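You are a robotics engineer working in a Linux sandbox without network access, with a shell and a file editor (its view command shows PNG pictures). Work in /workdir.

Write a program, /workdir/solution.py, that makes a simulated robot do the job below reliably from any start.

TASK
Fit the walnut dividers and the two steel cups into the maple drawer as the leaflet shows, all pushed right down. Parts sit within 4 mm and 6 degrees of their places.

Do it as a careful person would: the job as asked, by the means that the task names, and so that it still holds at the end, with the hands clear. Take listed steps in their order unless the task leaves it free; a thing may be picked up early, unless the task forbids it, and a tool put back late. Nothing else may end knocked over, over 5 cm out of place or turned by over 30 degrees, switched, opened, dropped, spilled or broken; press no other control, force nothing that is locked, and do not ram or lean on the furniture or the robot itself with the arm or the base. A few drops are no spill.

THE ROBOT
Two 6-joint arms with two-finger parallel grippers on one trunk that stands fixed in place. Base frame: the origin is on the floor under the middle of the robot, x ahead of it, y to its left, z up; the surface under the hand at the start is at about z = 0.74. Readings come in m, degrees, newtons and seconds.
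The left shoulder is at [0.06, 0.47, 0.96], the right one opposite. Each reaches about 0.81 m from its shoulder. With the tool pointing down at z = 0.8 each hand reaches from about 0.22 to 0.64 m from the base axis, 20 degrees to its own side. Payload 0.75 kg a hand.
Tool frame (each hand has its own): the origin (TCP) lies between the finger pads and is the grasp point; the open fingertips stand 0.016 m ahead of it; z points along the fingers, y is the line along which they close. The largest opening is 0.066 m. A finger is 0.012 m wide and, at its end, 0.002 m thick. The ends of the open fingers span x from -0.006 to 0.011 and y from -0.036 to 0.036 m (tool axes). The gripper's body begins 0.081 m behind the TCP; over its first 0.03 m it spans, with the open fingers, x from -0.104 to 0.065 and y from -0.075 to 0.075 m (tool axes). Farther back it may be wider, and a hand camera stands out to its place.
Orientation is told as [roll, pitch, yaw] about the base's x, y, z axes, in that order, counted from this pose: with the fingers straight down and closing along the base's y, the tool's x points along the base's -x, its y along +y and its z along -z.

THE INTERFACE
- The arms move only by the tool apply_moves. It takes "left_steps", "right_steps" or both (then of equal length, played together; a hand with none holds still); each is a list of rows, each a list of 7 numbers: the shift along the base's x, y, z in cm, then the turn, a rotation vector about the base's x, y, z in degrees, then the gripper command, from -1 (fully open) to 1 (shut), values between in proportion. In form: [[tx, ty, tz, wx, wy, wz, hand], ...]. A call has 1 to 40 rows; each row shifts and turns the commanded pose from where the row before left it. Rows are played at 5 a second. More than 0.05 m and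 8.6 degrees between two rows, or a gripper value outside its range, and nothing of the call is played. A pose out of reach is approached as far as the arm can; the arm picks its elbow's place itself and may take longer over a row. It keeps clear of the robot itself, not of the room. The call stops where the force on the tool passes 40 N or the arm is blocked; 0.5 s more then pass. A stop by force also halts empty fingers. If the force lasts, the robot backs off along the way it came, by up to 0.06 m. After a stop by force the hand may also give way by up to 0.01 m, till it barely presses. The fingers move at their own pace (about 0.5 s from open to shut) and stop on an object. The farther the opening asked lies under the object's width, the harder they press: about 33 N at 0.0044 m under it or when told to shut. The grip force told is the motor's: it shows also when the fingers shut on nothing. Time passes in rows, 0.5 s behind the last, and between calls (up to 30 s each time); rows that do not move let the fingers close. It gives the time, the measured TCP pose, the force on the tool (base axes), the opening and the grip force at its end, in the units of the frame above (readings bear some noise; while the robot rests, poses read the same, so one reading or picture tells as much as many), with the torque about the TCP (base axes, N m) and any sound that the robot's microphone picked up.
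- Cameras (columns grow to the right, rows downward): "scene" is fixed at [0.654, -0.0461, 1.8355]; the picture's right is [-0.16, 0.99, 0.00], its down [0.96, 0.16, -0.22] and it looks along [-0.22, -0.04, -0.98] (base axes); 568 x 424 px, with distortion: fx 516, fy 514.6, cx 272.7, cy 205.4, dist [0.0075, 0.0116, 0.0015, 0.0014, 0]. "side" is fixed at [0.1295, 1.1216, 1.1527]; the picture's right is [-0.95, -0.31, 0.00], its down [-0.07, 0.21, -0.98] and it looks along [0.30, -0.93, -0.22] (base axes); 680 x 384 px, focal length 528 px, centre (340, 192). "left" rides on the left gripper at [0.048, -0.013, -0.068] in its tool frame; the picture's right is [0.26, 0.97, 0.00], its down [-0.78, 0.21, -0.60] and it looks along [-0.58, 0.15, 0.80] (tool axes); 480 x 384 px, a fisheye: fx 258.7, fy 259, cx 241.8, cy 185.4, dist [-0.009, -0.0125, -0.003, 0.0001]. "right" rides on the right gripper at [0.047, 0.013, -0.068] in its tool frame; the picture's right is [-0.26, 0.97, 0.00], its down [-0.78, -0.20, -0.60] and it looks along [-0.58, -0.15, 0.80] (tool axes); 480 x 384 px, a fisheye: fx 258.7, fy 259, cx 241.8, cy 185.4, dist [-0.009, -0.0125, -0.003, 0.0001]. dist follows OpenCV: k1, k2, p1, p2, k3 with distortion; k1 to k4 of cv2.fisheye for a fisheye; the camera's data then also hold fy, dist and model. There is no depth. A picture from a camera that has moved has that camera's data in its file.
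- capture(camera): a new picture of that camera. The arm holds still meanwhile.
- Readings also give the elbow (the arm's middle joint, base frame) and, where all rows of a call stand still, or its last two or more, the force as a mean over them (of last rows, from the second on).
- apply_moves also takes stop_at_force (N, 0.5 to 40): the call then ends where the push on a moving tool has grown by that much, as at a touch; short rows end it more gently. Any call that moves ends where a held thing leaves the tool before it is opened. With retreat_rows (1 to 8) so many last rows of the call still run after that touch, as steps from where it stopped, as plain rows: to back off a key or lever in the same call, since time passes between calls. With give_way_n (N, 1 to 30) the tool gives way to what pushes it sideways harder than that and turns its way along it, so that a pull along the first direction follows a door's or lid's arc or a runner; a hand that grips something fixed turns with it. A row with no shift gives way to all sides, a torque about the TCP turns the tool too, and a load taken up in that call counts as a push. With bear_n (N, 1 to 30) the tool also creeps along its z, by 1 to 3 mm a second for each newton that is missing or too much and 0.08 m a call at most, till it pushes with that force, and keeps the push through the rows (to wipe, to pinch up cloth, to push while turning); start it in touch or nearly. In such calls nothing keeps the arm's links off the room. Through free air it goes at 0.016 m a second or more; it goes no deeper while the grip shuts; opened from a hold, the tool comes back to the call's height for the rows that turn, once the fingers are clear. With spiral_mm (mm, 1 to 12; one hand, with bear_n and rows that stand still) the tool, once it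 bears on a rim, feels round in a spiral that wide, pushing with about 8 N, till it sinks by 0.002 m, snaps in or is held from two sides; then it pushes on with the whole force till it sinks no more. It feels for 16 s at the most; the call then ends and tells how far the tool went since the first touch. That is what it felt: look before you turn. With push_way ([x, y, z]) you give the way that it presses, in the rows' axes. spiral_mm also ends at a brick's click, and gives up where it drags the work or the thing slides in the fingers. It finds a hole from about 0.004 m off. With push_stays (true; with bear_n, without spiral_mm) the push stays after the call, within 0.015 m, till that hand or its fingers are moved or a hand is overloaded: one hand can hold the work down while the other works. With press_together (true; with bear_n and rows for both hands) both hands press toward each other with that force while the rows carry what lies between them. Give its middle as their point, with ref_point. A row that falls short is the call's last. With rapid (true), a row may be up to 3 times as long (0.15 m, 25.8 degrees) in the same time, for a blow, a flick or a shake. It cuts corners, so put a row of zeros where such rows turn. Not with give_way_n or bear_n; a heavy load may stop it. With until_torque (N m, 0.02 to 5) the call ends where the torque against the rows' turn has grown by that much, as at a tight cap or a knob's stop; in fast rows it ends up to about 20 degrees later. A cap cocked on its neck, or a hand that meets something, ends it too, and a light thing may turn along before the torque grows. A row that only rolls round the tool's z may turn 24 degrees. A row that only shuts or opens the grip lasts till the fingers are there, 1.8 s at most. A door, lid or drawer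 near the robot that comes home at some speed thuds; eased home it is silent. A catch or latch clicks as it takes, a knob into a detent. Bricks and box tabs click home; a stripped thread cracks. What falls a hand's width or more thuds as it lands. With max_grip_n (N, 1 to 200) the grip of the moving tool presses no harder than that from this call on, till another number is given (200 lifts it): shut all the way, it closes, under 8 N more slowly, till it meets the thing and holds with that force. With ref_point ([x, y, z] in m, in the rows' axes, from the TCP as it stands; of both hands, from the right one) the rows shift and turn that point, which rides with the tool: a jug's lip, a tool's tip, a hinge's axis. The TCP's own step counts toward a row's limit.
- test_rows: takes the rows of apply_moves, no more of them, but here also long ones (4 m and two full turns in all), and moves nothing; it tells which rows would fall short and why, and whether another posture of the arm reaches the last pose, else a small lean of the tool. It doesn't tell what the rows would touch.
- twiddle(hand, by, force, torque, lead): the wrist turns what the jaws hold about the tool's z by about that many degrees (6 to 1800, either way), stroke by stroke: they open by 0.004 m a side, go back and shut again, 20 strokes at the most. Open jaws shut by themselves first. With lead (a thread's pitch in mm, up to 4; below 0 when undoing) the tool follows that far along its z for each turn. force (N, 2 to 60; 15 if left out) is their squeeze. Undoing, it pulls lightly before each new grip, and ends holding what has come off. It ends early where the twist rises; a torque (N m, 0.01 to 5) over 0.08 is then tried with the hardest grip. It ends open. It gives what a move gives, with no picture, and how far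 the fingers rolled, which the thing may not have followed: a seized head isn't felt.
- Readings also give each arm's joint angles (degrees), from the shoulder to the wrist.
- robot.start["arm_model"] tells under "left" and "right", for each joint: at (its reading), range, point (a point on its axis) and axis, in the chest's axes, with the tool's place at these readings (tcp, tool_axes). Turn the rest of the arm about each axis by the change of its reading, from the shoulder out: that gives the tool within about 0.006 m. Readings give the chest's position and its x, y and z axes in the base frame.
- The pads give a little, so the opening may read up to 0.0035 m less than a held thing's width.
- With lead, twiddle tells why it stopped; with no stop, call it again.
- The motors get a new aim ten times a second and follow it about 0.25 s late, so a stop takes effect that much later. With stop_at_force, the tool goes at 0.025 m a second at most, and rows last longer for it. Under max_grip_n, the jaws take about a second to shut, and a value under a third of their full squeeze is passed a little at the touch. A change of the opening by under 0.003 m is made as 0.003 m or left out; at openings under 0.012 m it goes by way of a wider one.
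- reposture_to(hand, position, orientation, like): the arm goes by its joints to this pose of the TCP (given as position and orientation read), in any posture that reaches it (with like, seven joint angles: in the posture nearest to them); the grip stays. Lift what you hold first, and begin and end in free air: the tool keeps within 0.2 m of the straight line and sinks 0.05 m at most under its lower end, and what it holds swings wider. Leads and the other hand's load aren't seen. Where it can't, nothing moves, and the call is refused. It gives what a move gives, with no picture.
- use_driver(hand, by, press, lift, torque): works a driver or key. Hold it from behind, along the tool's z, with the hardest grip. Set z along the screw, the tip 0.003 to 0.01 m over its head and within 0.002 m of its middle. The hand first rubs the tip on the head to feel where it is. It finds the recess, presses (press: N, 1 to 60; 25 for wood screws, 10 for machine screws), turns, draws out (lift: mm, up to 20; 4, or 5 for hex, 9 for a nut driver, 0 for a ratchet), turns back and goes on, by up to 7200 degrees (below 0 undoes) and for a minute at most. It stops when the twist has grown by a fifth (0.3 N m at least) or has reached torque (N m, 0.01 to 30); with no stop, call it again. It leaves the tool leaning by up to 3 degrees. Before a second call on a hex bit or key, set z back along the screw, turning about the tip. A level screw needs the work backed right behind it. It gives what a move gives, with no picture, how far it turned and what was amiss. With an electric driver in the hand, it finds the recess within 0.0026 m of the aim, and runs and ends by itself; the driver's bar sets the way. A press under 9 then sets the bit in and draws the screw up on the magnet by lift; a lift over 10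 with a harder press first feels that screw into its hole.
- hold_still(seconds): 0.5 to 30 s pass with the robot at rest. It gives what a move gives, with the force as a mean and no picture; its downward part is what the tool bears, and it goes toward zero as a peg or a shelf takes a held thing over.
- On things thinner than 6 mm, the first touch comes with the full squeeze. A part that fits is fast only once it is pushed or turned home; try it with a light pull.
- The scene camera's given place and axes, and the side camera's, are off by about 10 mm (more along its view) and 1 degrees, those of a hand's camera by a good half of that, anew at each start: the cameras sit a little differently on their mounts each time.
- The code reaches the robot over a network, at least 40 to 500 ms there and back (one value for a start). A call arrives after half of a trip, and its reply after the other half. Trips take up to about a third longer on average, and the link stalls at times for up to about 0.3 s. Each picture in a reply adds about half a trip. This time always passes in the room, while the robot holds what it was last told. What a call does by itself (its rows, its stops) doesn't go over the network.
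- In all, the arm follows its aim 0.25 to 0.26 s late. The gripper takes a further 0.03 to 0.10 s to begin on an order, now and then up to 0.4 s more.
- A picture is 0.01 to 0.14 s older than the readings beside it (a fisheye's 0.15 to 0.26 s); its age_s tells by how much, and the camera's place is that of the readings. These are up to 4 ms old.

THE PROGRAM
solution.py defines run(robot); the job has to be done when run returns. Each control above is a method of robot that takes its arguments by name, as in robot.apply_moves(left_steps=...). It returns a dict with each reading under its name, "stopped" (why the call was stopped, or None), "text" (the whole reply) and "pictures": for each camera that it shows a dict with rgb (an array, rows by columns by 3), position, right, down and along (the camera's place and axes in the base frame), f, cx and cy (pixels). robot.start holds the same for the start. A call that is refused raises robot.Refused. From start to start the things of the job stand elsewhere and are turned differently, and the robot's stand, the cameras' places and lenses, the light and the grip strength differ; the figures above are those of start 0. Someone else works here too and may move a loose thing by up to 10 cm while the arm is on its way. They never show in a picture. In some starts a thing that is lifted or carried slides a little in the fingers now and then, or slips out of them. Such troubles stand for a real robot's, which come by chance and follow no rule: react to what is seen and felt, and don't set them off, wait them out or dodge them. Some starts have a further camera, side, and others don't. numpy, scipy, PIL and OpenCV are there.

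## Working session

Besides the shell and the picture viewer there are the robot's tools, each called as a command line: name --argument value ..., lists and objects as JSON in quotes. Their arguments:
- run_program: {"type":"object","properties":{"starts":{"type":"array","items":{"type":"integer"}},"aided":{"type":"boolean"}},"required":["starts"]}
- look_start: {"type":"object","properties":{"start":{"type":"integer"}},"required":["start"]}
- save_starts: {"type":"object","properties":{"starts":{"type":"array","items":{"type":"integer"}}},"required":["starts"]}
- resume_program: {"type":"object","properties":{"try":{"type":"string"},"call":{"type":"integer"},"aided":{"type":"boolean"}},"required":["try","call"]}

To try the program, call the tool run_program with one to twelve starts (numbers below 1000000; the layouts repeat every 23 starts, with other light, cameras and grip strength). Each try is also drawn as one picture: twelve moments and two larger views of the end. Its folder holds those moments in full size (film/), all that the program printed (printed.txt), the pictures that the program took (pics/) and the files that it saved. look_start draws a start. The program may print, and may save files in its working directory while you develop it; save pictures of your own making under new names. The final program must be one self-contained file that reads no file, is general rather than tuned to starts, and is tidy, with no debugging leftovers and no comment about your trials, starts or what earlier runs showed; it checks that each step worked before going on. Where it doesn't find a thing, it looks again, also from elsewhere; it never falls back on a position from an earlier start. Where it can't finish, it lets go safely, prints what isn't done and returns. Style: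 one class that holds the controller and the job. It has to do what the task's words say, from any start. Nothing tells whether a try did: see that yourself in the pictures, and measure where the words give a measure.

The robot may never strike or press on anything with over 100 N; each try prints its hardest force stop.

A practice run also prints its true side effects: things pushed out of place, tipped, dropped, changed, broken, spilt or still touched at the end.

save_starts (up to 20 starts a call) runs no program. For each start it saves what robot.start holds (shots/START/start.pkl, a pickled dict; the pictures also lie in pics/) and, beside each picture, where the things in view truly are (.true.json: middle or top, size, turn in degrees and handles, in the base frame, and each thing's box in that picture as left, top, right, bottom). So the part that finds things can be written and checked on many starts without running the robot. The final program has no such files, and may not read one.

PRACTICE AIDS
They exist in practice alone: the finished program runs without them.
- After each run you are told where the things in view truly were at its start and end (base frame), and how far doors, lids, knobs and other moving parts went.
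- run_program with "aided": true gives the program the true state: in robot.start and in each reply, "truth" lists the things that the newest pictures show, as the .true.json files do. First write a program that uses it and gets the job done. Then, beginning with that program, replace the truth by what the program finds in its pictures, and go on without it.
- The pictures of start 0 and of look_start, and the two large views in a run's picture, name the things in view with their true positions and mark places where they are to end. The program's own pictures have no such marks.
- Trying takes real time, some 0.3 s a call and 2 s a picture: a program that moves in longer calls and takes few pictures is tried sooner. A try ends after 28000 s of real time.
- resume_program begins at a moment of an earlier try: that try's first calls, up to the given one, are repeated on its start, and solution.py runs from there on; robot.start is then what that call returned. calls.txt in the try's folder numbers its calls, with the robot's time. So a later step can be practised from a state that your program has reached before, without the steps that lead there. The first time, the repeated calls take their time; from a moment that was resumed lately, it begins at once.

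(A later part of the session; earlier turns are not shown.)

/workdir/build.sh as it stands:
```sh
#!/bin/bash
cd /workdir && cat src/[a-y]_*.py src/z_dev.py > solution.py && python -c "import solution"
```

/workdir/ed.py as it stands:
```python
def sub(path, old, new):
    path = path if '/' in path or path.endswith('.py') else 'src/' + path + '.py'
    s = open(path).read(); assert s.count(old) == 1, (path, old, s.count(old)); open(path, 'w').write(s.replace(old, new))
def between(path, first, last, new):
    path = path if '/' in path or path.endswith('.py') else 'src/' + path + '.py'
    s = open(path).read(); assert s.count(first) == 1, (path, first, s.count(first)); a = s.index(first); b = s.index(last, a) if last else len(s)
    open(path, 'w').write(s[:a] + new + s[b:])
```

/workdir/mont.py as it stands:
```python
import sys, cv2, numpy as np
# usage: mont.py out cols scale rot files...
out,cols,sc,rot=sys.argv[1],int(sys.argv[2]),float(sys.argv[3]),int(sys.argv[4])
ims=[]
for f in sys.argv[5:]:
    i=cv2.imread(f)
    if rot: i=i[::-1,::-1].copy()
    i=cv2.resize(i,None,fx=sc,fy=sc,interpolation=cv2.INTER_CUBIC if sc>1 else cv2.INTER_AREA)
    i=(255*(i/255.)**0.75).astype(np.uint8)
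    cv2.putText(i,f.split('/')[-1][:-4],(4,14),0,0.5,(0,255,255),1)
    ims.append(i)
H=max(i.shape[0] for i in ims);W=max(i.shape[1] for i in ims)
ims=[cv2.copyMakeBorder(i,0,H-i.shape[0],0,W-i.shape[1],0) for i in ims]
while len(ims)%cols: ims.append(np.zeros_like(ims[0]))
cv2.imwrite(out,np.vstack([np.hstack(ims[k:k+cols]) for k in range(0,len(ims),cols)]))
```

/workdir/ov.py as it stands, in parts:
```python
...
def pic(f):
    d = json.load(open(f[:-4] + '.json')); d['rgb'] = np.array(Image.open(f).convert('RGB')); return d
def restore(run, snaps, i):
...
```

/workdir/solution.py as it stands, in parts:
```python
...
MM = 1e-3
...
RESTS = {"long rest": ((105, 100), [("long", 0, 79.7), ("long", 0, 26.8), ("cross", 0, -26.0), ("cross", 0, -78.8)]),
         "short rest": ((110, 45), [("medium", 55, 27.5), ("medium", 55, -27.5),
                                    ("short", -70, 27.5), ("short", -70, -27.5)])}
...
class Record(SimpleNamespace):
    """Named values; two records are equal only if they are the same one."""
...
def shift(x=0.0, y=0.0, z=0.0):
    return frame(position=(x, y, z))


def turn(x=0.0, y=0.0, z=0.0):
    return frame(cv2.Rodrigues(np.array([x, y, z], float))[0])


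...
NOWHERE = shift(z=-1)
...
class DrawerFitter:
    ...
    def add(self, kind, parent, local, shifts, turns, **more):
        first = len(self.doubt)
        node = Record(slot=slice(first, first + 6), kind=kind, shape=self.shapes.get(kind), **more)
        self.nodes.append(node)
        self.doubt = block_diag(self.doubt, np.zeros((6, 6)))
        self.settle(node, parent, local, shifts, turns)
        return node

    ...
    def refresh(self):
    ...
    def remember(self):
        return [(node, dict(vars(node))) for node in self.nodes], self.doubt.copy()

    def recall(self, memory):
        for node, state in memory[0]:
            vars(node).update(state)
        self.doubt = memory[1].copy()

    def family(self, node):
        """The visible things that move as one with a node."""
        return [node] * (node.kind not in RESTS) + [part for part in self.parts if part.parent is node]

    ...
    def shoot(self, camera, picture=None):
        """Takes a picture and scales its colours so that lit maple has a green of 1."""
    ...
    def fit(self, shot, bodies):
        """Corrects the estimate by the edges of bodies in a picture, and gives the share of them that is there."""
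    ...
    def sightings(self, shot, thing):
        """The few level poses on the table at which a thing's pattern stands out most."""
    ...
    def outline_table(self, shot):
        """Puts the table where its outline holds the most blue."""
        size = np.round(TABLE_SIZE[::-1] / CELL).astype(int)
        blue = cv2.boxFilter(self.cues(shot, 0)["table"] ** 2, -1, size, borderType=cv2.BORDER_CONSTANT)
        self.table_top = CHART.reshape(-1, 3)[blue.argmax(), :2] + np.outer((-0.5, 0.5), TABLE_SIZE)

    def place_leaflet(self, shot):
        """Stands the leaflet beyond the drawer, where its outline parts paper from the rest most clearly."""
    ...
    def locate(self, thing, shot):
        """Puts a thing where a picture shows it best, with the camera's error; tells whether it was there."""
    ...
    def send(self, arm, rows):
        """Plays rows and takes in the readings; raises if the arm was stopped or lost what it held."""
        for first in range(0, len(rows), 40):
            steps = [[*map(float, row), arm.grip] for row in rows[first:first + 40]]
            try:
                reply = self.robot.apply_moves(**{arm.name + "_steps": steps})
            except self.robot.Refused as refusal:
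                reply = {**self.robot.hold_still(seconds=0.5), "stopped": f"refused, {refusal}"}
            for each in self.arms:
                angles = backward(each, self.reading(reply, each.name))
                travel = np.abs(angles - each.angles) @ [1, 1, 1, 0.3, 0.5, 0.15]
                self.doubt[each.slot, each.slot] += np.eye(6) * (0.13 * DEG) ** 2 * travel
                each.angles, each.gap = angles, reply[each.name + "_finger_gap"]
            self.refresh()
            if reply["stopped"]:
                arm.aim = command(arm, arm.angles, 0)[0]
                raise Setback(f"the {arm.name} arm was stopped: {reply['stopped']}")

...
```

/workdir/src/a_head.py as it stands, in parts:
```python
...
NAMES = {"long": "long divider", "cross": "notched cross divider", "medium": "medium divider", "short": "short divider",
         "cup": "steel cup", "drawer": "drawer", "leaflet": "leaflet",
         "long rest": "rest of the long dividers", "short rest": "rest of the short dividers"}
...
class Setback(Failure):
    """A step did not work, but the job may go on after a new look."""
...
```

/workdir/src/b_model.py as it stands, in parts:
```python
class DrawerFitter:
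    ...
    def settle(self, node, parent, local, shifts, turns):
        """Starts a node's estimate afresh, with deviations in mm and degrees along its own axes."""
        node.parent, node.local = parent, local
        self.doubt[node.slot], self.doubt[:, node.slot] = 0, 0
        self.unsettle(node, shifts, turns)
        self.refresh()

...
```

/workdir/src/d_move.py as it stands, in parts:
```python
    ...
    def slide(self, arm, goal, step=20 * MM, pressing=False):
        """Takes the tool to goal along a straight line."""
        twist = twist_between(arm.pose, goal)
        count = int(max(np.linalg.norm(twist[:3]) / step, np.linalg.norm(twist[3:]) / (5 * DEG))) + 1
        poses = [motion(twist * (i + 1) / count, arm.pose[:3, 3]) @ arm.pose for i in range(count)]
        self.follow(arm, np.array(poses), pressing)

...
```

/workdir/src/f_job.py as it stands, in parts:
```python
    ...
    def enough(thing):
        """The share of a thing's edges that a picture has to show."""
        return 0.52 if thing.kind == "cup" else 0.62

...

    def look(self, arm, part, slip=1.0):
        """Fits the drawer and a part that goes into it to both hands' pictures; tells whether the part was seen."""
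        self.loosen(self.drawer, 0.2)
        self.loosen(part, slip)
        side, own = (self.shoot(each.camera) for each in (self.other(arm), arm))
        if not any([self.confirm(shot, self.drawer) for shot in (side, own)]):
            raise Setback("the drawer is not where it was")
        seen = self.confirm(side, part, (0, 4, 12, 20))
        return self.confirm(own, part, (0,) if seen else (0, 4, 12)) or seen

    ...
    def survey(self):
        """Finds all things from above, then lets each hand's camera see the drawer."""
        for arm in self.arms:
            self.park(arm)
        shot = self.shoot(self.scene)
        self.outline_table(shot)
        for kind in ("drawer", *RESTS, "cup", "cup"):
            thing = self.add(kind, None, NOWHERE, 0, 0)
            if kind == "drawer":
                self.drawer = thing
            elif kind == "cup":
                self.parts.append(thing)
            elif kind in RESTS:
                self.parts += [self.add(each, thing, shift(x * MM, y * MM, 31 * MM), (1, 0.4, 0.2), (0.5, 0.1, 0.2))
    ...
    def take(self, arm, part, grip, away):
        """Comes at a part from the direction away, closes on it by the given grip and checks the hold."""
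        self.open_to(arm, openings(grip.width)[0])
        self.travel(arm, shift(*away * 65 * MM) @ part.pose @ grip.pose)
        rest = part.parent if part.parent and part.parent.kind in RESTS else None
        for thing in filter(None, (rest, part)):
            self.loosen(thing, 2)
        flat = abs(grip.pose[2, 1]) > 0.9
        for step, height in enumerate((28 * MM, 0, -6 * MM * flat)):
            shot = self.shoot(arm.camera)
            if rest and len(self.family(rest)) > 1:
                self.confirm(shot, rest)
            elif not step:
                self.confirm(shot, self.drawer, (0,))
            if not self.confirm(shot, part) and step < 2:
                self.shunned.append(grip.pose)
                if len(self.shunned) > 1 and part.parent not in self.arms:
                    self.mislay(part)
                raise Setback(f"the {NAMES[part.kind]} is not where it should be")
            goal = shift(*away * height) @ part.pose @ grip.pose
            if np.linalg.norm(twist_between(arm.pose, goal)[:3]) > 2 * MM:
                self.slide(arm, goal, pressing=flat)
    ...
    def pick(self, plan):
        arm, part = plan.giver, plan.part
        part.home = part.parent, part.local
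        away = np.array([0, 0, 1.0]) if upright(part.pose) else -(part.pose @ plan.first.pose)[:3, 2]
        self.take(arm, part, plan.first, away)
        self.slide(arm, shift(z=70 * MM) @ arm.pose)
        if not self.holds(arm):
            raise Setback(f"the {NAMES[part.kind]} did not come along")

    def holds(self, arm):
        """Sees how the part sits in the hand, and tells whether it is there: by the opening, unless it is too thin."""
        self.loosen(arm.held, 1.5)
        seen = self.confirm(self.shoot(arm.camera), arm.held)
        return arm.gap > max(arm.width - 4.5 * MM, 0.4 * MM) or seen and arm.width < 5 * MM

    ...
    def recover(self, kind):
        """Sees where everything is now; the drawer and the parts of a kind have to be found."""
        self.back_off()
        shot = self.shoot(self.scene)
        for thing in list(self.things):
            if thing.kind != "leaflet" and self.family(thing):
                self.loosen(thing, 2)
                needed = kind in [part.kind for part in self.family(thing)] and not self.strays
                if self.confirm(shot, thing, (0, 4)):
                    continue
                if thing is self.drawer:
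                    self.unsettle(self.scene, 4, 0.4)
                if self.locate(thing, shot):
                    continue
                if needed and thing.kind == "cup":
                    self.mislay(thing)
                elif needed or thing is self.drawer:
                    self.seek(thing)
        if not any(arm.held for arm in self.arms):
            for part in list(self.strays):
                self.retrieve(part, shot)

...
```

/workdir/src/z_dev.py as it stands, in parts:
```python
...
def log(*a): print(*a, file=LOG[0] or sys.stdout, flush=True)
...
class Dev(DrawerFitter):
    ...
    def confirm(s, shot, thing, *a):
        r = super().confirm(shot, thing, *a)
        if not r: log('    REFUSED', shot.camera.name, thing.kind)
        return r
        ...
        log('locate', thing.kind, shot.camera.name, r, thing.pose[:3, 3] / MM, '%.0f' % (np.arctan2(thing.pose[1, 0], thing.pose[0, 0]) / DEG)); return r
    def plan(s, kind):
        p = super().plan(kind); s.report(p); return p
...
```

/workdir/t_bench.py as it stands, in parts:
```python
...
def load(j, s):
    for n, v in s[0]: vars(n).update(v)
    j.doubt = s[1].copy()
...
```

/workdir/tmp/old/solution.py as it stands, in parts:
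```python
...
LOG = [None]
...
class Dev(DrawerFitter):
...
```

View /workdir/tmp/m.png

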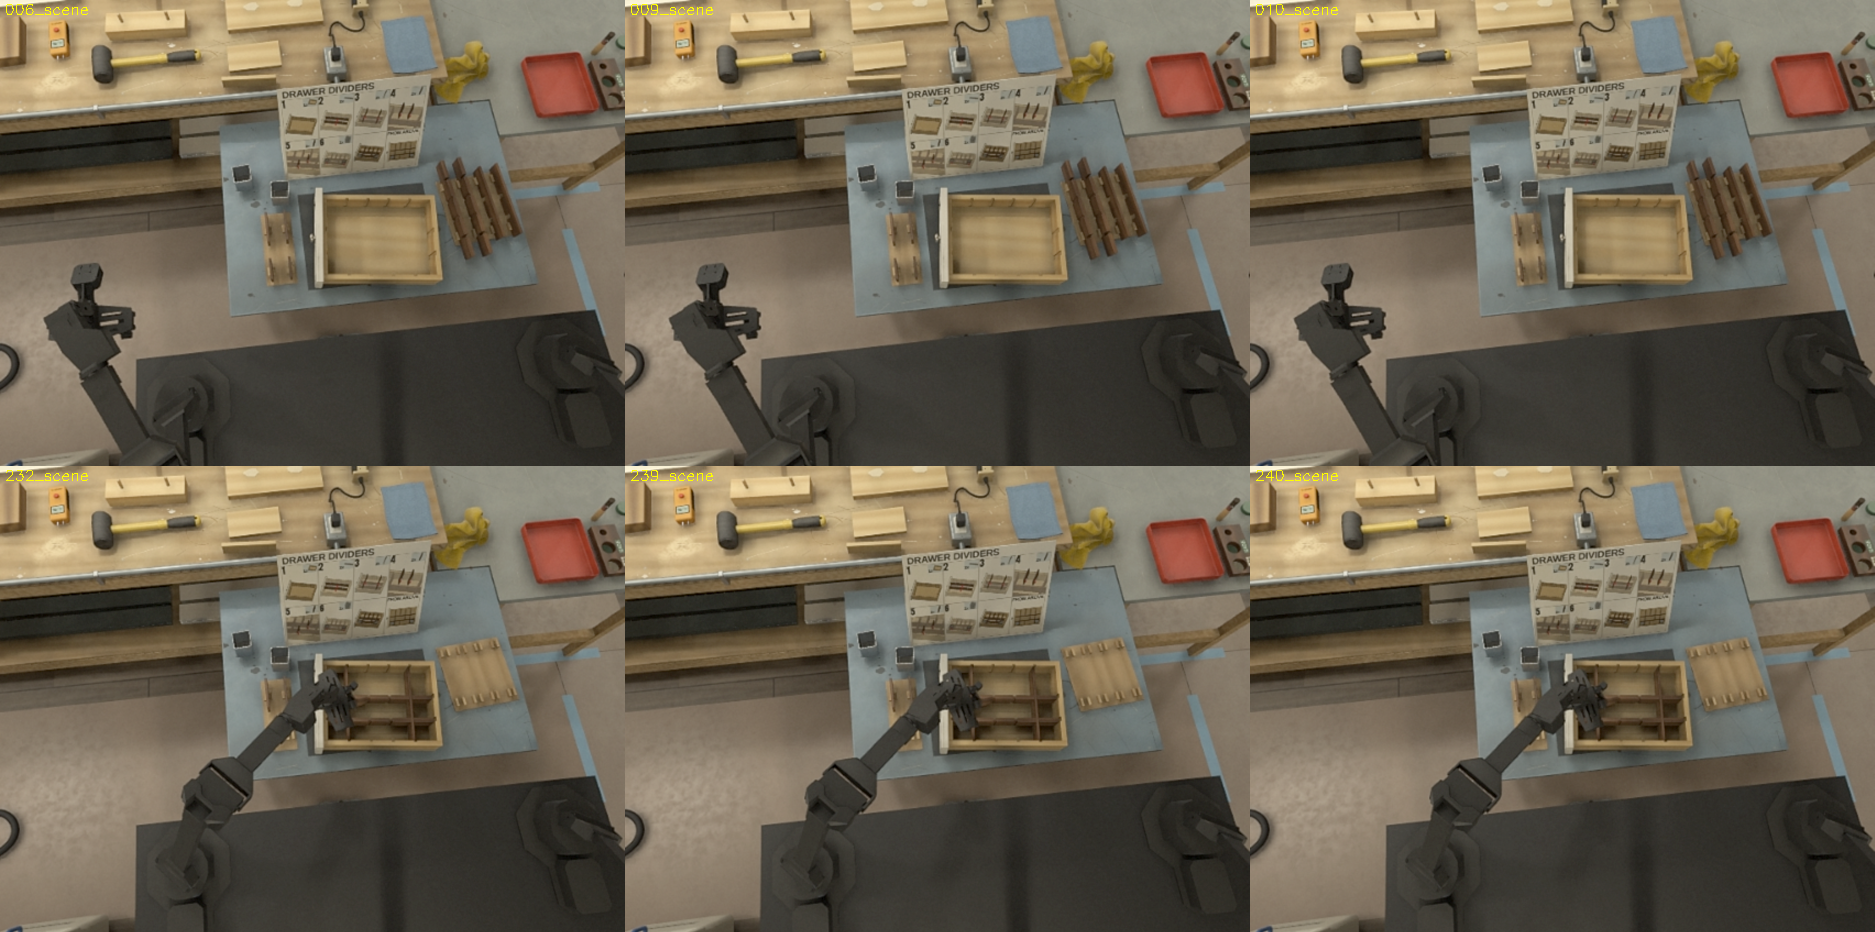

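```bash
cd /workdir && cat t_rest.py; cat ov.py; cat t_scene.py | head -50
```

```text
"""t_rest.py half : locate of rests and cups against the layout's truth, after the camera is tied to the true drawer"""
from t_set import *
import sys
E = {}
for n, (name, s, st) in enumerate(cases(shots=False)):
    if sys.argv[1].isdigit() and n % 2 != int(sys.argv[1]) or not sys.argv[1].isdigit() and name not in sys.argv: continue
    j = Dev(Record(start=st)); shot = j.shoot(j.scene, st['pictures']['scene']); j.outline_table(shot); P = truth(s)
    j.drawer = j.add('drawer', None, P['drawer'][0] @ shift(.018), (.5, .5, .3), (.1, .1, .3)); j.fit(shot, [j.drawer]); j.things.append(j.drawer); j.place_leaflet(shot)
    for kind in ('long rest', 'short rest', 'cup', 'cup'):
        thing = j.add(kind, None, NOWHERE, 0, 0)
        if kind == 'cup': j.parts.append(thing)
        if kind in RESTS: j.parts += [j.add(k, thing, shift(x * MM, y * MM, 31 * MM), (1, .4, .2), (.5, .1, .2)) for k, x, y in RESTS[kind][1]]
        j.last_scores = []; j.last_note = ''; ok = j.locate(thing, shot)
        es = [min((np.linalg.norm(t[:2, 3] - p.pose[:2, 3]) / MM for t in P[p.kind])) for p in j.family(thing) if len(P.get(p.kind, [])) > 1]
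        e = max(es + [0]) if ok else -1; E.setdefault(kind, []).append(e)
        if not 0 <= e < 9: print(name, kind, np.round(np.array(j.last_scores, float), 2).tolist(), j.last_note, 'err %.0f' % e, flush=True)
for k, v in E.items(): print(k, len(v), np.round(np.percentile(v, (0, 50, 90, 100)), 1).tolist())
"""ov.py RUN fit# fit# ... [-s scale] [-c cols] [-r] : overlays of the estimate after each fit (state before next fit if same picture, else refit)"""
import sys, pickle, json, glob, os, importlib.util
import numpy as np, cv2
from PIL import Image
import solution as S
from solution import *
def load_pic(run, n):
    fs = sorted(f for f in glob.glob(f'{run}/pics/*.png') if not os.path.basename(f).startswith('000'))
    return fs[n - 1]
def pic(f):
    d = json.load(open(f[:-4] + '.json')); d['rgb'] = np.array(Image.open(f).convert('RGB')); return d
def restore(run, snaps, i):
    sn = pickle.loads(snaps[i])
    j = S.DrawerFitter.__new__(S.Dev); j.shapes = make_shapes(); j.snaps = []; j.moves = []
    j.nodes = [Record(**n) for n in sn['nodes']]; j.doubt = sn['doubt'].astype(float); j.doubt = (j.doubt + j.doubt.T) / 2
    w, V = np.linalg.eigh(j.doubt); j.doubt = (V * np.maximum(w, 1e-14)) @ V.T
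    for n in j.nodes:
        n.parent = None if n.parent is None else j.nodes[n.parent]; n.shape = j.shapes.get(n.kind)
    j.arms = [n for n in j.nodes if n.kind == 'hand']
    for a in j.arms:
        a.camera = [n for n in j.nodes if n.parent is a and n.kind == 'camera'][0]
        a.held = ([n for n in j.nodes if n.parent is a and n.kind != 'camera'] + [None])[0]
    j.drawer = ([n for n in j.nodes if n.kind == 'drawer'] + [None])[0]; j.parts = [n for n in j.nodes if n.kind in PART_SIZES]
    j.robot = Record(pics=0, calls=0); j.strays = []; j.hunts = []; [vars(n).setdefault("clutter", {}) for n in j.nodes]; j.refresh()
    cam = j.nodes[sn['cam']]
    f = load_pic(run, sn['pic']) if sn['pic'] else f'{run}/pics/000_{cam.name}.png'
    return j, j.shoot(cam, pic(f)), [j.nodes[b] for b in sn['bodies']], f
def draw(j, shot, bodies, scale=2, lines=True, gamma=0.7):
    im = cv2.resize((255 * (shot.picture['rgb'] / 255.) ** gamma).astype('u1'), None, fx=scale, fy=scale, interpolation=cv2.INTER_CUBIC)
    if lines:
        e = j.outline(shot, bodies, 5)
        if len(e.pixels):
            _, st, ex, hid = j.candidates(shot, e, 3); ok = ((st > .25) & (abs(ex) < 1)).any(1)
            for p, o, h in zip(e.pixels, ok, hid):
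                cv2.circle(im, tuple(np.round(((p + .5) * scale - .5) * 16).astype(int)), 14, (0, 255, 0) if o else (0, 120, 255) if h < .5 else (255, 0, 0), -1, cv2.LINE_AA, 4)
    return im[::-1, ::-1].copy() if shot.camera.parent else im
def sheet(ims, cols, out):
    h = max(i.shape[0] for i in ims); w = max(i.shape[1] for i in ims); rows = -(-len(ims) // cols)
    o = np.zeros((rows * h, cols * w, 3), 'u1')
    for k, i in enumerate(ims): o[k // cols * h:k // cols * h + i.shape[0], k % cols * w:k % cols * w + i.shape[1]] = i
    Image.fromarray(o).save(out)
if __name__ == '__main__':
    import argparse
    ap = argparse.ArgumentParser(); ap.add_argument('run'); ap.add_argument('fits', nargs='+', type=int); ap.add_argument('-s', type=float, default=2); ap.add_argument('-c', type=int, default=2)
    ap.add_argument('-r', action='store_true'); ap.add_argument('-b', action='store_true'); ap.add_argument('-a', action='store_true'); a = ap.parse_args()
    run = glob.glob(f'runs/{a.run}*')[0]; snaps = pickle.load(open(run + '/snaps.pkl', 'rb'))[0]; ims = []
    for i in a.fits:
        j, shot, bodies, f = restore(run, snaps, i)
        if not a.b and not a.r: j.fit(shot, bodies, 0.001)
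        im = draw(j, shot, [j.drawer] + j.parts if a.a else bodies, a.s, not a.r)
        cv2.putText(im, f'#{i} {os.path.basename(f)}', (5, 15), 0, .5, (255, 255, 0)); ims.append(im)
    sheet(ims, a.c, 'tmp/ov.png')
"""t_scene.py: all later scene fits in runs: logged share against the share now"""
from ov import *
import solution, re; solution.VERBOSE = False; solution.LOG[0] = open('/dev/null', 'w')
out = []
for run in sorted(glob.glob('runs/019_*') + glob.glob('runs/02[23]_*'))[int(sys.argv[1])::2]:
    snaps = pickle.load(open(run + '/snaps.pkl', 'rb'))[0]
    for m in re.finditer(r'fit#(\d+) scene (\S+) ([\d.]+)', open(run + '/log.txt').read()):
        if float(m[3]) > .55 and '261' not in run:
            j, shot, bodies, f = restore(run, snaps, int(m[1])); r = j.fit(shot, bodies)
            shot.near_arms[:] = 1; j, _, bodies, f = restore(run, snaps, int(m[1])); shot.camera = j.nodes[shot.camera.slot.start // 6]; r0 = j.fit(shot, bodies); out.append(r - r0)
            if r < r0 - .08: print(run, m[1], m[2], m[3], '%.2f -> %.2f' % (r0, r), flush=True)
print(len(out), np.round(np.percentile(out, (0, 5, 50)), 2).tolist())
```

```bash
cd /workdir && P=runs/025_start309/pics; python mont.py tmp/m.png 3 1.2 1 $P/213_left.png $P/215_left.png $P/218_left.png $P/221_left.png $P/229_right.png $P/231_left.png
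```

```text
(no output)
```

View /workdir/tmp/m.png

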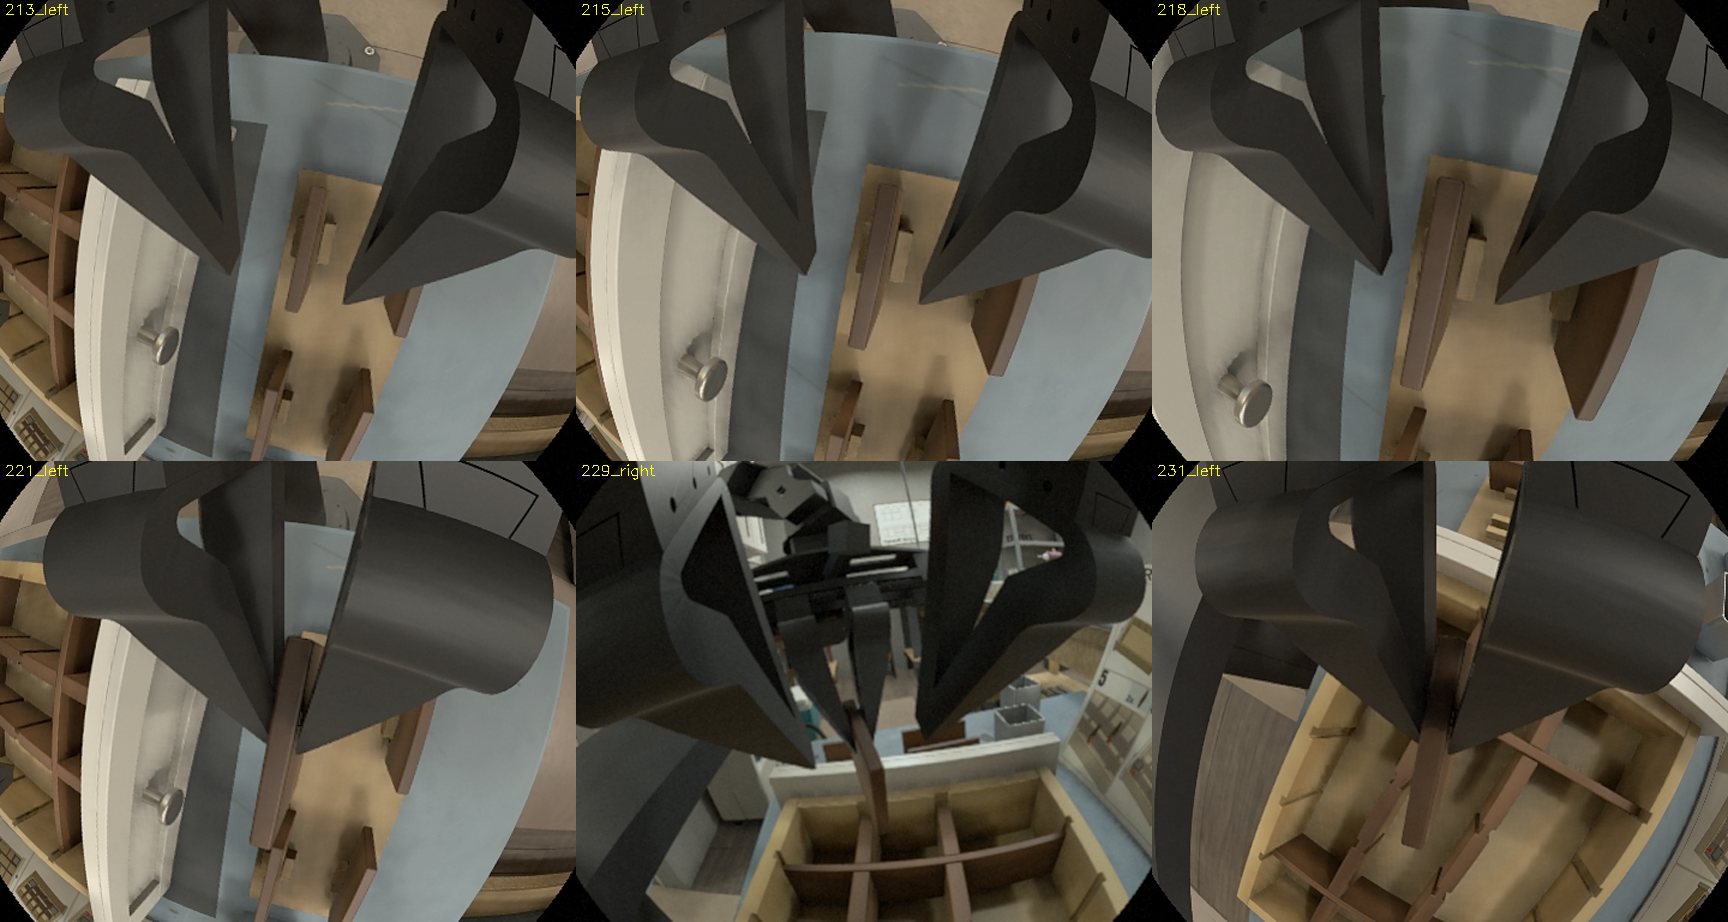

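```bash
cd /workdir && ./build.sh && cat > t_309.py <<'E'
from ov import *
import solution; solution.VERBOSE=True
P='runs/025_start309/pics/'
st=pickle.load(open('shots/10/start.pkl','rb')); st['pictures']['scene']=pic(P+'000_scene.png')
j=Dev(Record(start=st)); fs=sorted(glob.glob(P+'0[01]*_scene.png'))[1:]
shot=j.shoot(j.scene,pic(fs[0])); j.outline_table(shot)
for kind,f in zip(('drawer',*RESTS),fs[1:]):
    t=j.add(kind,None,NOWHERE,0,0)
    if kind=='drawer': j.drawer=t
    else: j.parts+=[j.add(e,t,shift(x*MM,y*MM,31*MM),(1,.4,.2),(.5,.1,.2)) for e,x,y in RESTS[kind][1]]
    s=j.shoot(j.scene,pic(f)); print([(np.round(p[:2,3]/MM).tolist(), round(np.degrees(np.arctan2(p[1,0],p[0,0])))) for p in j.sightings(s,t)]); j.locate(t,s)
    if kind=='drawer': j.place_leaflet(shot)
E
export OMP_NUM_THREADS=1 OPENBLAS_NUM_THREADS=1; python t_309.py; P=runs/025_start305/pics; ls $P | grep png | tail -42 | tr '\n' ' '; cat runs/025_start305/calls.txt | tail -48 | tr '\n' ';' | sed 's/apply_moves/m/g; s/capture/c/g'
```

```text
[([444.0, -81.0], -96)]
    fit#0 scene drawer 0.94 [ 1.6 -0.9 -7.1  0.5 -0.3 -1. ]
locate drawer scene True [439.4 -93.7 740. ] -97
[([516.0, -423.0], 4), ([513.0, -423.0], -176), ([552.0, -420.0], -176), ([474.0, -423.0], -176)]
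    fit#1 scene long 0.87 [-3.3  4.   0.5 -0.7 -0.   0.6]
    fit#2 scene long 0.52 [ 2.   3.9  1.1 -0.5  0.   1.6]
    fit#3 scene long 0.56 [ 2.5  5.9 -0.6 -0.2  0.   0.9]
    fit#4 scene long 0.50 [-1.9  3.2 -1.2 -0.1  0.   0.4]
locate long rest scene True [ 513.  -408.4  740. ] 5
[([456.0, 207.0], 0), ([453.0, 207.0], 180)]
    fit#5 scene medium 0.49 [-0.8  0.5 -0.1 -0.  -0.  -0.1]
    fit#6 scene medium 0.57 [-2.1  0.9 -0.3 -0.  -0.  -0.1]
locate short rest scene True [450.8 208.3 740. ] 180
435_left.png 438_left.png 441_left.png 445_right.png 446_left.png 448_right.png 449_left.png 451_right.png 452_left.png 454_right.png 456_left.png 458_right.png 459_left.png 461_right.png 462_left.png 464_right.png 465_left.png 467_right.png 468_left.png 472_right.png 473_left.png 476_left.png 478_left.png 481_left.png 485_left.png 489_left.png 492_scene.png 496_left.png 497_right.png 501_left.png 502_right.png 507_scene.png 509_left.png 510_right.png 512_left.png 513_right.png 517_left.png 518_right.png 520_left.png 521_right.png 523_left.png 524_right.png 431 966.1 s c;432 968.1 s m;433 968.5 s c;434 970.1 s m;435 970.4 s c;436 972.0 s m;437 973.5 s m;438 975.3 s m;439 975.6 s c;440 987.8 s m;441 991.4 s m;442 994.3 s m;443 994.6 s c;444 996.5 s m;445 1003.4 s m;446 1003.8 s c;447 1010.3 s m;448 1019.2 s m;449 1020.4 s m;450 1020.7 s c;451 1021.1 s c;452 1045.5 s m;453 1049.0 s m;454 1053.8 s m;455 1054.1 s c;456 1054.6 s c;457 1078.5 s m;458 1087.5 s m;459 1090.9 s m;460 1094.4 s c;461 1107.8 s m;462 1108.2 s c;463 1108.6 s c;464 1126.6 s m;465 1126.9 s c;466 1127.3 s c;467 1151.6 s m;468 1159.5 s m;469 1159.9 s c;470 1160.3 s c;471 1182.8 s m;472 1183.1 s c;473 1183.5 s c;474 1204.0 s m;475 1204.4 s c;476 1204.9 s c;477 1226.1 s m;478 1232.1 s m;
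```

View /workdir/runs/025_start305/film.png

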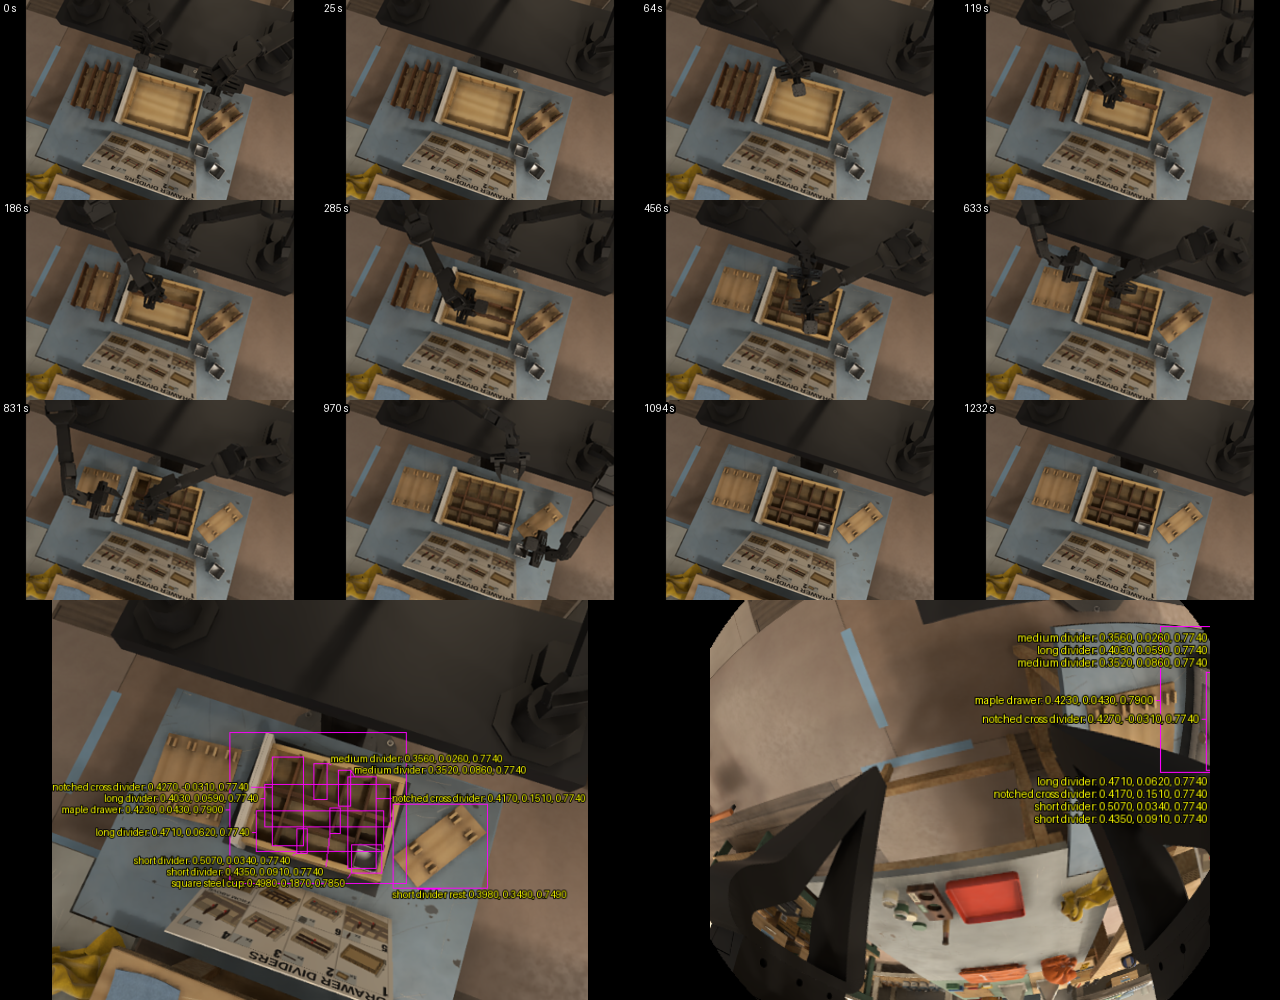

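```bash
cd /workdir && P=runs/025_start305/pics; python mont.py tmp/m.png 4 0.95 1 $P/481_left.png $P/485_left.png $P/489_left.png $P/496_left.png $P/501_left.png $P/509_left.png $P/512_left.png $P/517_left.png; sed -n 1,60p t_hunt.py
```

```text
"""t_hunt.py RUN:hunt# ... [-v] [-n no picture]: replays identify"""
from ov import *
import solution, time; solution.VERBOSE = '-v' in sys.argv
cache = {}
def setup(arg):
    r, i = arg.split(':'); run = 'runs/' + r.replace('_', '_start')
    if run not in cache: cache[run] = pickle.load(open(run + '/snaps.pkl', 'rb'))
    snaps, _, hunts = cache[run]; h = hunts[int(i)]
    j, _, _, _ = restore(run, snaps, h['snap']); part = j.nodes[h['part']]; j.robot.truth = None
    j.scene = [n for n in j.nodes if n.kind == 'camera' and n.name == 'scene'][0]; j.table_top = h['table']; j.things = [j.nodes[k] for k in h['things']]; j.last_scores = []; j.shunned = []
    j.places = [Record(kind=k, local=l, part=p or None, mouth=g[4][0] * MM, gates=np.array(g[4]) * MM) for (k, l, p), g in zip(h['places'], PLACES)]
    part.home = (h['home'][0] and j.nodes[h['home'][0]], h['home'][1]); j.strays = [part]; j.settle(part, None, NOWHERE, 0, 0)
    shots = [j.shoot(c, pic(load_pic(run, n))) for c, n in zip([a.camera for a in j.arms] + [j.scene], h['pics'])]
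    above = j.evidence(shots[2], part)
    return j, part, shots, [above] + [j.evidence(s, part) for s in shots[:2]], h
if __name__ == '__main__':
    ims = []
    for arg in [a for a in sys.argv[1:] if ':' in a]:
        j, part, shots, views, h = setup(arg); g = j.hunt(part, views[:1]); print(arg, 'scene guess', g[0][:3, 3] / MM); j.identify(part, shots, views)
        if '-n' not in sys.argv:
            ims += [draw(j, s, [part], 1, part.pose[2, 3] > 0)[:384, :480] for s in shots[:2]]
            V = np.stack([views[k][1][..., 0] for k in (1, 2, 0)], -1); ims.append((127 + 127 * V[::-1, ::-1]).astype('u1'))
    if ims: sheet(ims, 3, 'tmp/ov.png')
```

View /workdir/tmp/m.png

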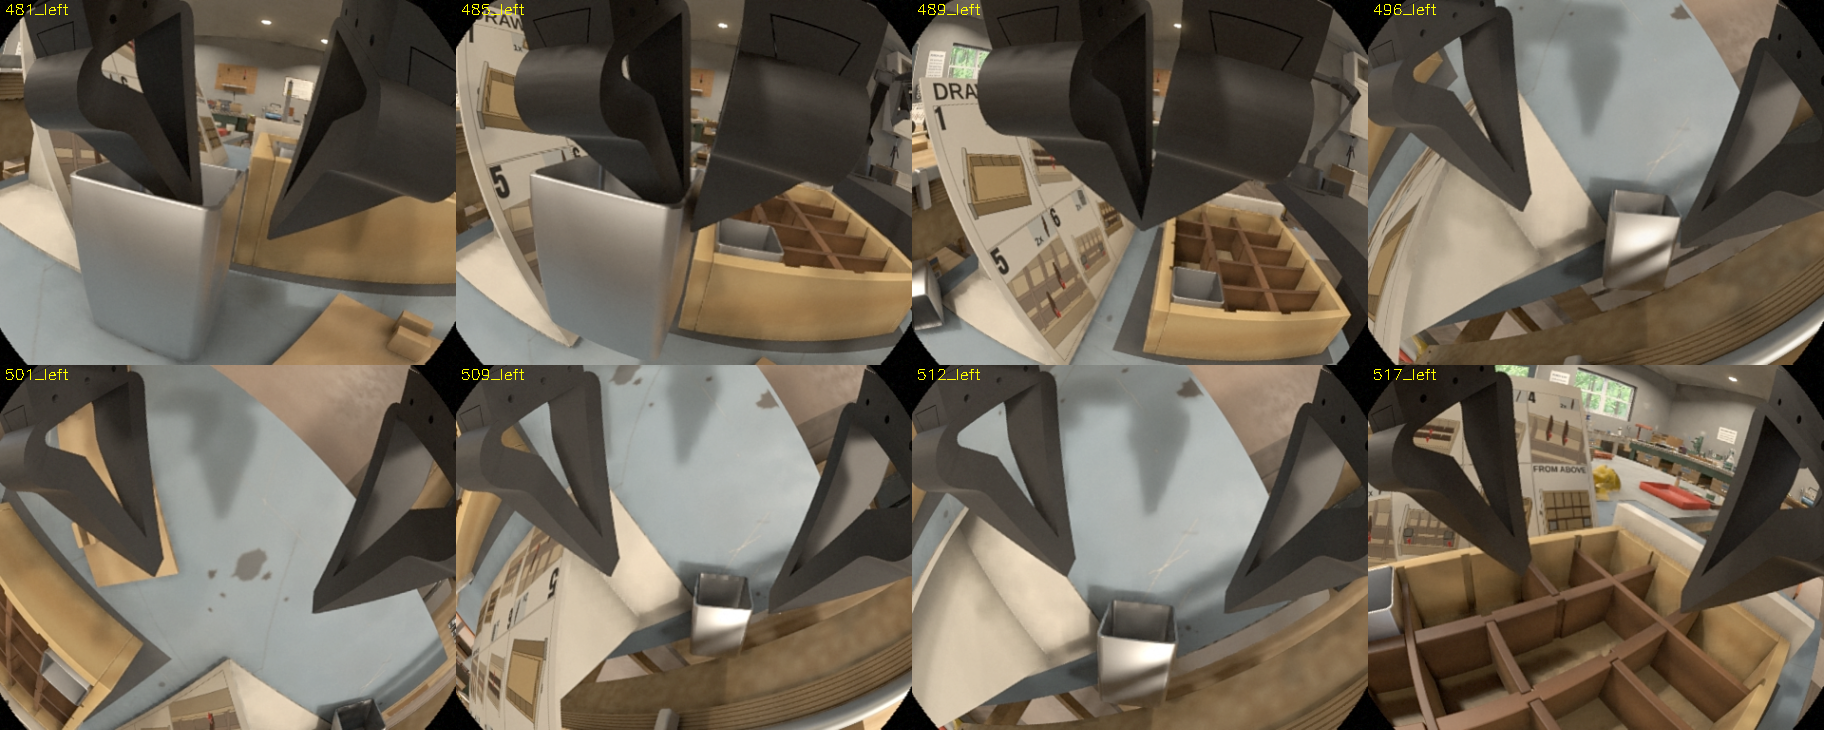

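```bash
cd /workdir; ls -l --time-style=full-iso runs/025_start*/printed.txt runs/025_start*/solution.py | awk '{print $7,$9}' | cut -c1-8,19- | sort | sed -n '1p;12p;13p;24p'; cat > t_flip.py <<'E'
"""true against reversed rest in the first hand picture of each pick"""
from ov import *
import solution, re; solution.VERBOSE = False; solution.LOG[0] = open('/dev/null', 'w')
out = {}
for run in sorted(glob.glob('runs/019_*') + glob.glob('runs/02[234]_*'))[int(sys.argv[1])::2]:
    snaps = pickle.load(open(run + '/snaps.pkl', 'rb'))[0]; done = set()
    for i, b in enumerate(snaps):
        sn = pickle.loads(b); n = sn['nodes']; p = n[sn['bodies'][0]]['parent']
        if len(sn['bodies']) < 4 or p is None or n[p]['kind'] not in RESTS or n[sn['cam']]['name'] == 'scene' or p in done: continue
        done.add(p); j, shot, bodies, f = restore(run, snaps, i); rest = bodies[0].parent; before = j.remember(); sh = []
        for yaw in (0, np.pi):
            j.recall(before); rest.local = rest.local @ turn(z=yaw); j.refresh(); sh.append(j.fit(shot, j.family(rest)))
        out.setdefault(rest.kind, []).append(sh)
for k, v in out.items(): v = np.array(v); print(k, len(v), 'true', np.round(np.sort(v[:, 0])[[0, 1, len(v) // 2]], 2).tolist(), 'flip', np.round(np.sort(v[:, 1])[[len(v) // 2, -2, -1]], 2).tolist(), 'margin', np.round(np.sort(v[:, 0] - v[:, 1])[:6], 2).tolist())
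E
export OMP_NUM_THREADS=1 OPENBLAS_NUM_THREADS=1; (python t_flip.py 0 & python t_flip.py 1; wait)
```

```text
07:07:50 runs/025_start310/printed.txt
07:08:20 runs/025_start302/solution.py
07:08:45 runs/025_start303/solution.py
07:45:33 runs/025_start305/printed.txt
long rest 19 true [0.92, 0.94, 0.95] flip [0.56, 0.65, 0.67] margin [0.28, 0.32, 0.33, 0.33, 0.35, 0.37]
short rest 18 true [0.87, 0.9, 0.93] flip [0.66, 0.84, 0.86] margin [0.08, 0.1, 0.1, 0.1, 0.11, 0.13]
long rest 19 true [0.75, 0.93, 0.95] flip [0.54, 0.59, 0.6] margin [0.19, 0.34, 0.35, 0.36, 0.37, 0.37]
short rest 18 true [0.55, 0.89, 0.93] flip [0.75, 0.83, 0.85] margin [0.09, 0.11, 0.11, 0.12, 0.13, 0.13]
```

```bash
cd /workdir && python - <<'E'
from ed import *
sub('f_job','''    def look(self, arm, part, slip=1.0):''','''    def turn_round(self, shot, rest):
        """Turns a rest's estimate end for end if that suits a close picture better; tells whether it did."""
        before, share = self.remember(), self.fit(shot, self.family(rest))
        self.recall(before)
        self.settle(rest, None, rest.local @ turn(z=np.pi), (4, 4, 0.3), (0.1, 0.1, 1.5))
        turned = self.fit(shot, self.family(rest)) > max(share + 0.03, self.enough(rest))
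        if not turned:
            self.recall(before)
        return turned

    def look(self, arm, part, slip=1.0):''')
sub('f_job','''        """Comes at a part from the direction away, closes on it by the given grip and checks the hold."""''',
'''        """Comes at a part from the direction away and grips it, unless its rest turns out to face the other way."""''')
sub('f_job','''            if rest and len(self.family(rest)) > 1:
                self.confirm(shot, rest)''','''            if rest and len(self.family(rest)) > 1:
                if not step and self.turn_round(shot, rest):
                    return
                self.confirm(shot, rest)''')
sub('f_job','''        self.take(arm, part, plan.first, away)
        self.slide(arm, shift(z=70 * MM) @ arm.pose)
        if not self.holds(arm):
            raise Setback(f"the {NAMES[part.kind]} did not come along")''','''        self.take(arm, part, plan.first, away)
        if arm.held:
            self.slide(arm, shift(z=70 * MM) @ arm.pose)
            if not self.holds(arm):
                raise Setback(f"the {NAMES[part.kind]} did not come along")''')
sub('f_job','''        shot = self.shoot(self.scene)
        for thing in list(self.things):''','''        shot, holding = self.shoot(self.scene), any(arm.held for arm in self.arms)
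        for thing in list(self.things):''')
sub('f_job','''self.family(thing)] and not self.strays''','''self.family(thing)] and not (self.strays or holding)''')
sub('f_job','''        if not any(arm.held for arm in self.arms):
            for part''','''        if not holding:
            for part''')
sub('z_dev',"    def plan(s, kind):","""    def turn_round(s, shot, rest):
        r = super().turn_round(shot, rest)
        if r: log('TURNED', rest.kind); print('turned', rest.kind)
        return r
    def plan(s, kind):""")
E
./build.sh; for r in runs/01[0-9]_* runs/02[2-5]_*; do grep -H -A3 "left the tool" $r/printed.txt $r/log.txt 2>/dev/null | grep -o "stopped in row [0-9]*\|the [a-z ]* has left\|IDENTIFY.*" | sort -u | tr '\n' ' ' | sed "s|^|${r#runs/} |; s|$|\n|"; done; grep -h "DROP\|IDENT\|GIVE" runs/02[01]_*/log.txt | grep -i cup | cut -c1-120 | head -40
```

```text
012_start49 stopped in row 5 
016_start78 stopped in row 5 the long divider has left 
016_start82 stopped in row 5 the medium divider has left the notched cross divider has left 
017_start209 stopped in row 5 the notched cross divider has left 
019_start240 stopped in row 5 stopped in row 8 the medium divider has left the notched cross divider has left 
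019_start249 stopped in row 4 the long divider has left 
022_start275 stopped in row 5 the long divider has left 
023_start270 stopped in row 15 the notched cross divider has left 
024_start279 stopped in row 5 the notched cross divider has left 
024_start284 stopped in row 5 the medium divider has left 
025_start299 stopped in row 5 the long divider has left 
025_start300 stopped in row 9 the short divider has left 
025_start302 stopped in row 5 the notched cross divider has left 
025_start303 stopped in row 6 the long divider has left 
025_start305 stopped in row 8 the steel cup has left 
[693] DROP cup carry [518.9  99.7 934.5]
[703] IDENTIFY#35 cup False None [    0.     0. -1000.] [0.0, 0.0, 1.0]
[707] IDENTIFY#36 cup False None [    0.     0. -1000.] [0.0, 0.0, 1.0]
[711] IDENTIFY#37 cup True None [607.3  25.1 827.8] [-0.32, -0.93, 0.16]
[762] IDENTIFY#38 cup False None [    0.     0. -1000.] [0.0, 0.0, 1.0]
[766] IDENTIFY#39 cup False None [    0.     0. -1000.] [0.0, 0.0, 1.0]
[770] IDENTIFY#40 cup False None [    0.     0. -1000.] [0.0, 0.0, 1.0]
[774] IDENTIFY#41 cup False None [    0.     0. -1000.] [0.0, 0.0, 1.0]
[777] IDENTIFY#42 cup False None [    0.     0. -1000.] [0.0, 0.0, 1.0]
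GIVE UP a steel cup that was dropped or moved was not found
[69] DROP cup lift [627.2 346.4 847.5]
[83] IDENTIFY#0 cup True None [328.  -56.9 764.2] [-0.53, 0.84, 0.01]
[97] IDENTIFY#1 cup True None [625.5 367.6 776.1] [0.0, -0.0, 1.0]
[111] DROP cup lift [616.7 362.1 841.2]
[122] IDENTIFY#2 cup True None [575.1 383.9 776.1] [0.0, 0.0, 1.0]
[72] DROP cup lift [554.6 397.1 844.5]
[86] IDENTIFY#0 cup False None [    0.     0. -1000.] [0.0, 0.0, 1.0]
[89] IDENTIFY#1 cup False None [    0.     0. -1000.] [0.0, 0.0, 1.0]
[93] IDENTIFY#2 cup True None [ 416.4 -161.3  762.8] [0.03, 1.0, -0.02]
[101] IDENTIFY#3 cup False None [    0.     0. -1000.] [0.0, 0.0, 1.0]
[105] IDENTIFY#4 cup False None [    0.     0. -1000.] [0.0, 0.0, 1.0]
[109] IDENTIFY#5 cup True None [ 428.7 -158.1  766.2] [0.16, -0.99, 0.0]
[117] IDENTIFY#6 cup False None [    0.     0. -1000.] [0.0, 0.0, 1.0]
[121] IDENTIFY#7 cup False None [    0.     0. -1000.] [0.0, 0.0, 1.0]
[125] IDENTIFY#8 cup True None [ 399.6 -157.7  764.2] [0.1, -0.99, 0.04]
[133] IDENTIFY#9 cup False None [    0.     0. -1000.] [0.0, 0.0, 1.0]
[137] IDENTIFY#10 cup False None [    0.     0. -1000.] [0.0, 0.0, 1.0]
[141] IDENTIFY#11 cup True None [ 452.  -155.3  744. ] [0.05, -1.0, -0.0]
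[149] IDENTIFY#12 cup False None [    0.     0. -1000.] [0.0, 0.0, 1.0]
[153] IDENTIFY#13 cup False None [    0.     0. -1000.] [0.0, 0.0, 1.0]
[157] IDENTIFY#14 cup True None [ 442.1 -153.6  751.5] [0.16, 0.97, -0.17]
[165] IDENTIFY#15 cup True None [223.7 -28.3 769.5] [-0.0, 1.0, -0.04]
[174] IDENTIFY#16 cup False None [    0.     0. -1000.] [0.0, 0.0, 1.0]
[178] IDENTIFY#17 cup False None [    0.     0. -1000.] [0.0, 0.0, 1.0]
[183] IDENTIFY#18 cup True None [ 413.9 -153.9  751.1] [0.1, 0.99, -0.05]
GIVE UP a steel cup could not be fitted
[70] DROP cup lift [473.  397.2 841.5]
[84] IDENTIFY#0 cup False None [    0.     0. -1000.] [0.0, 0.0, 1.0]
[88] IDENTIFY#1 cup False None [    0.     0. -1000.] [0.0, 0.0, 1.0]
[94] IDENTIFY#2 cup False None [    0.     0. -1000.] [0.0, 0.0, 1.0]
```

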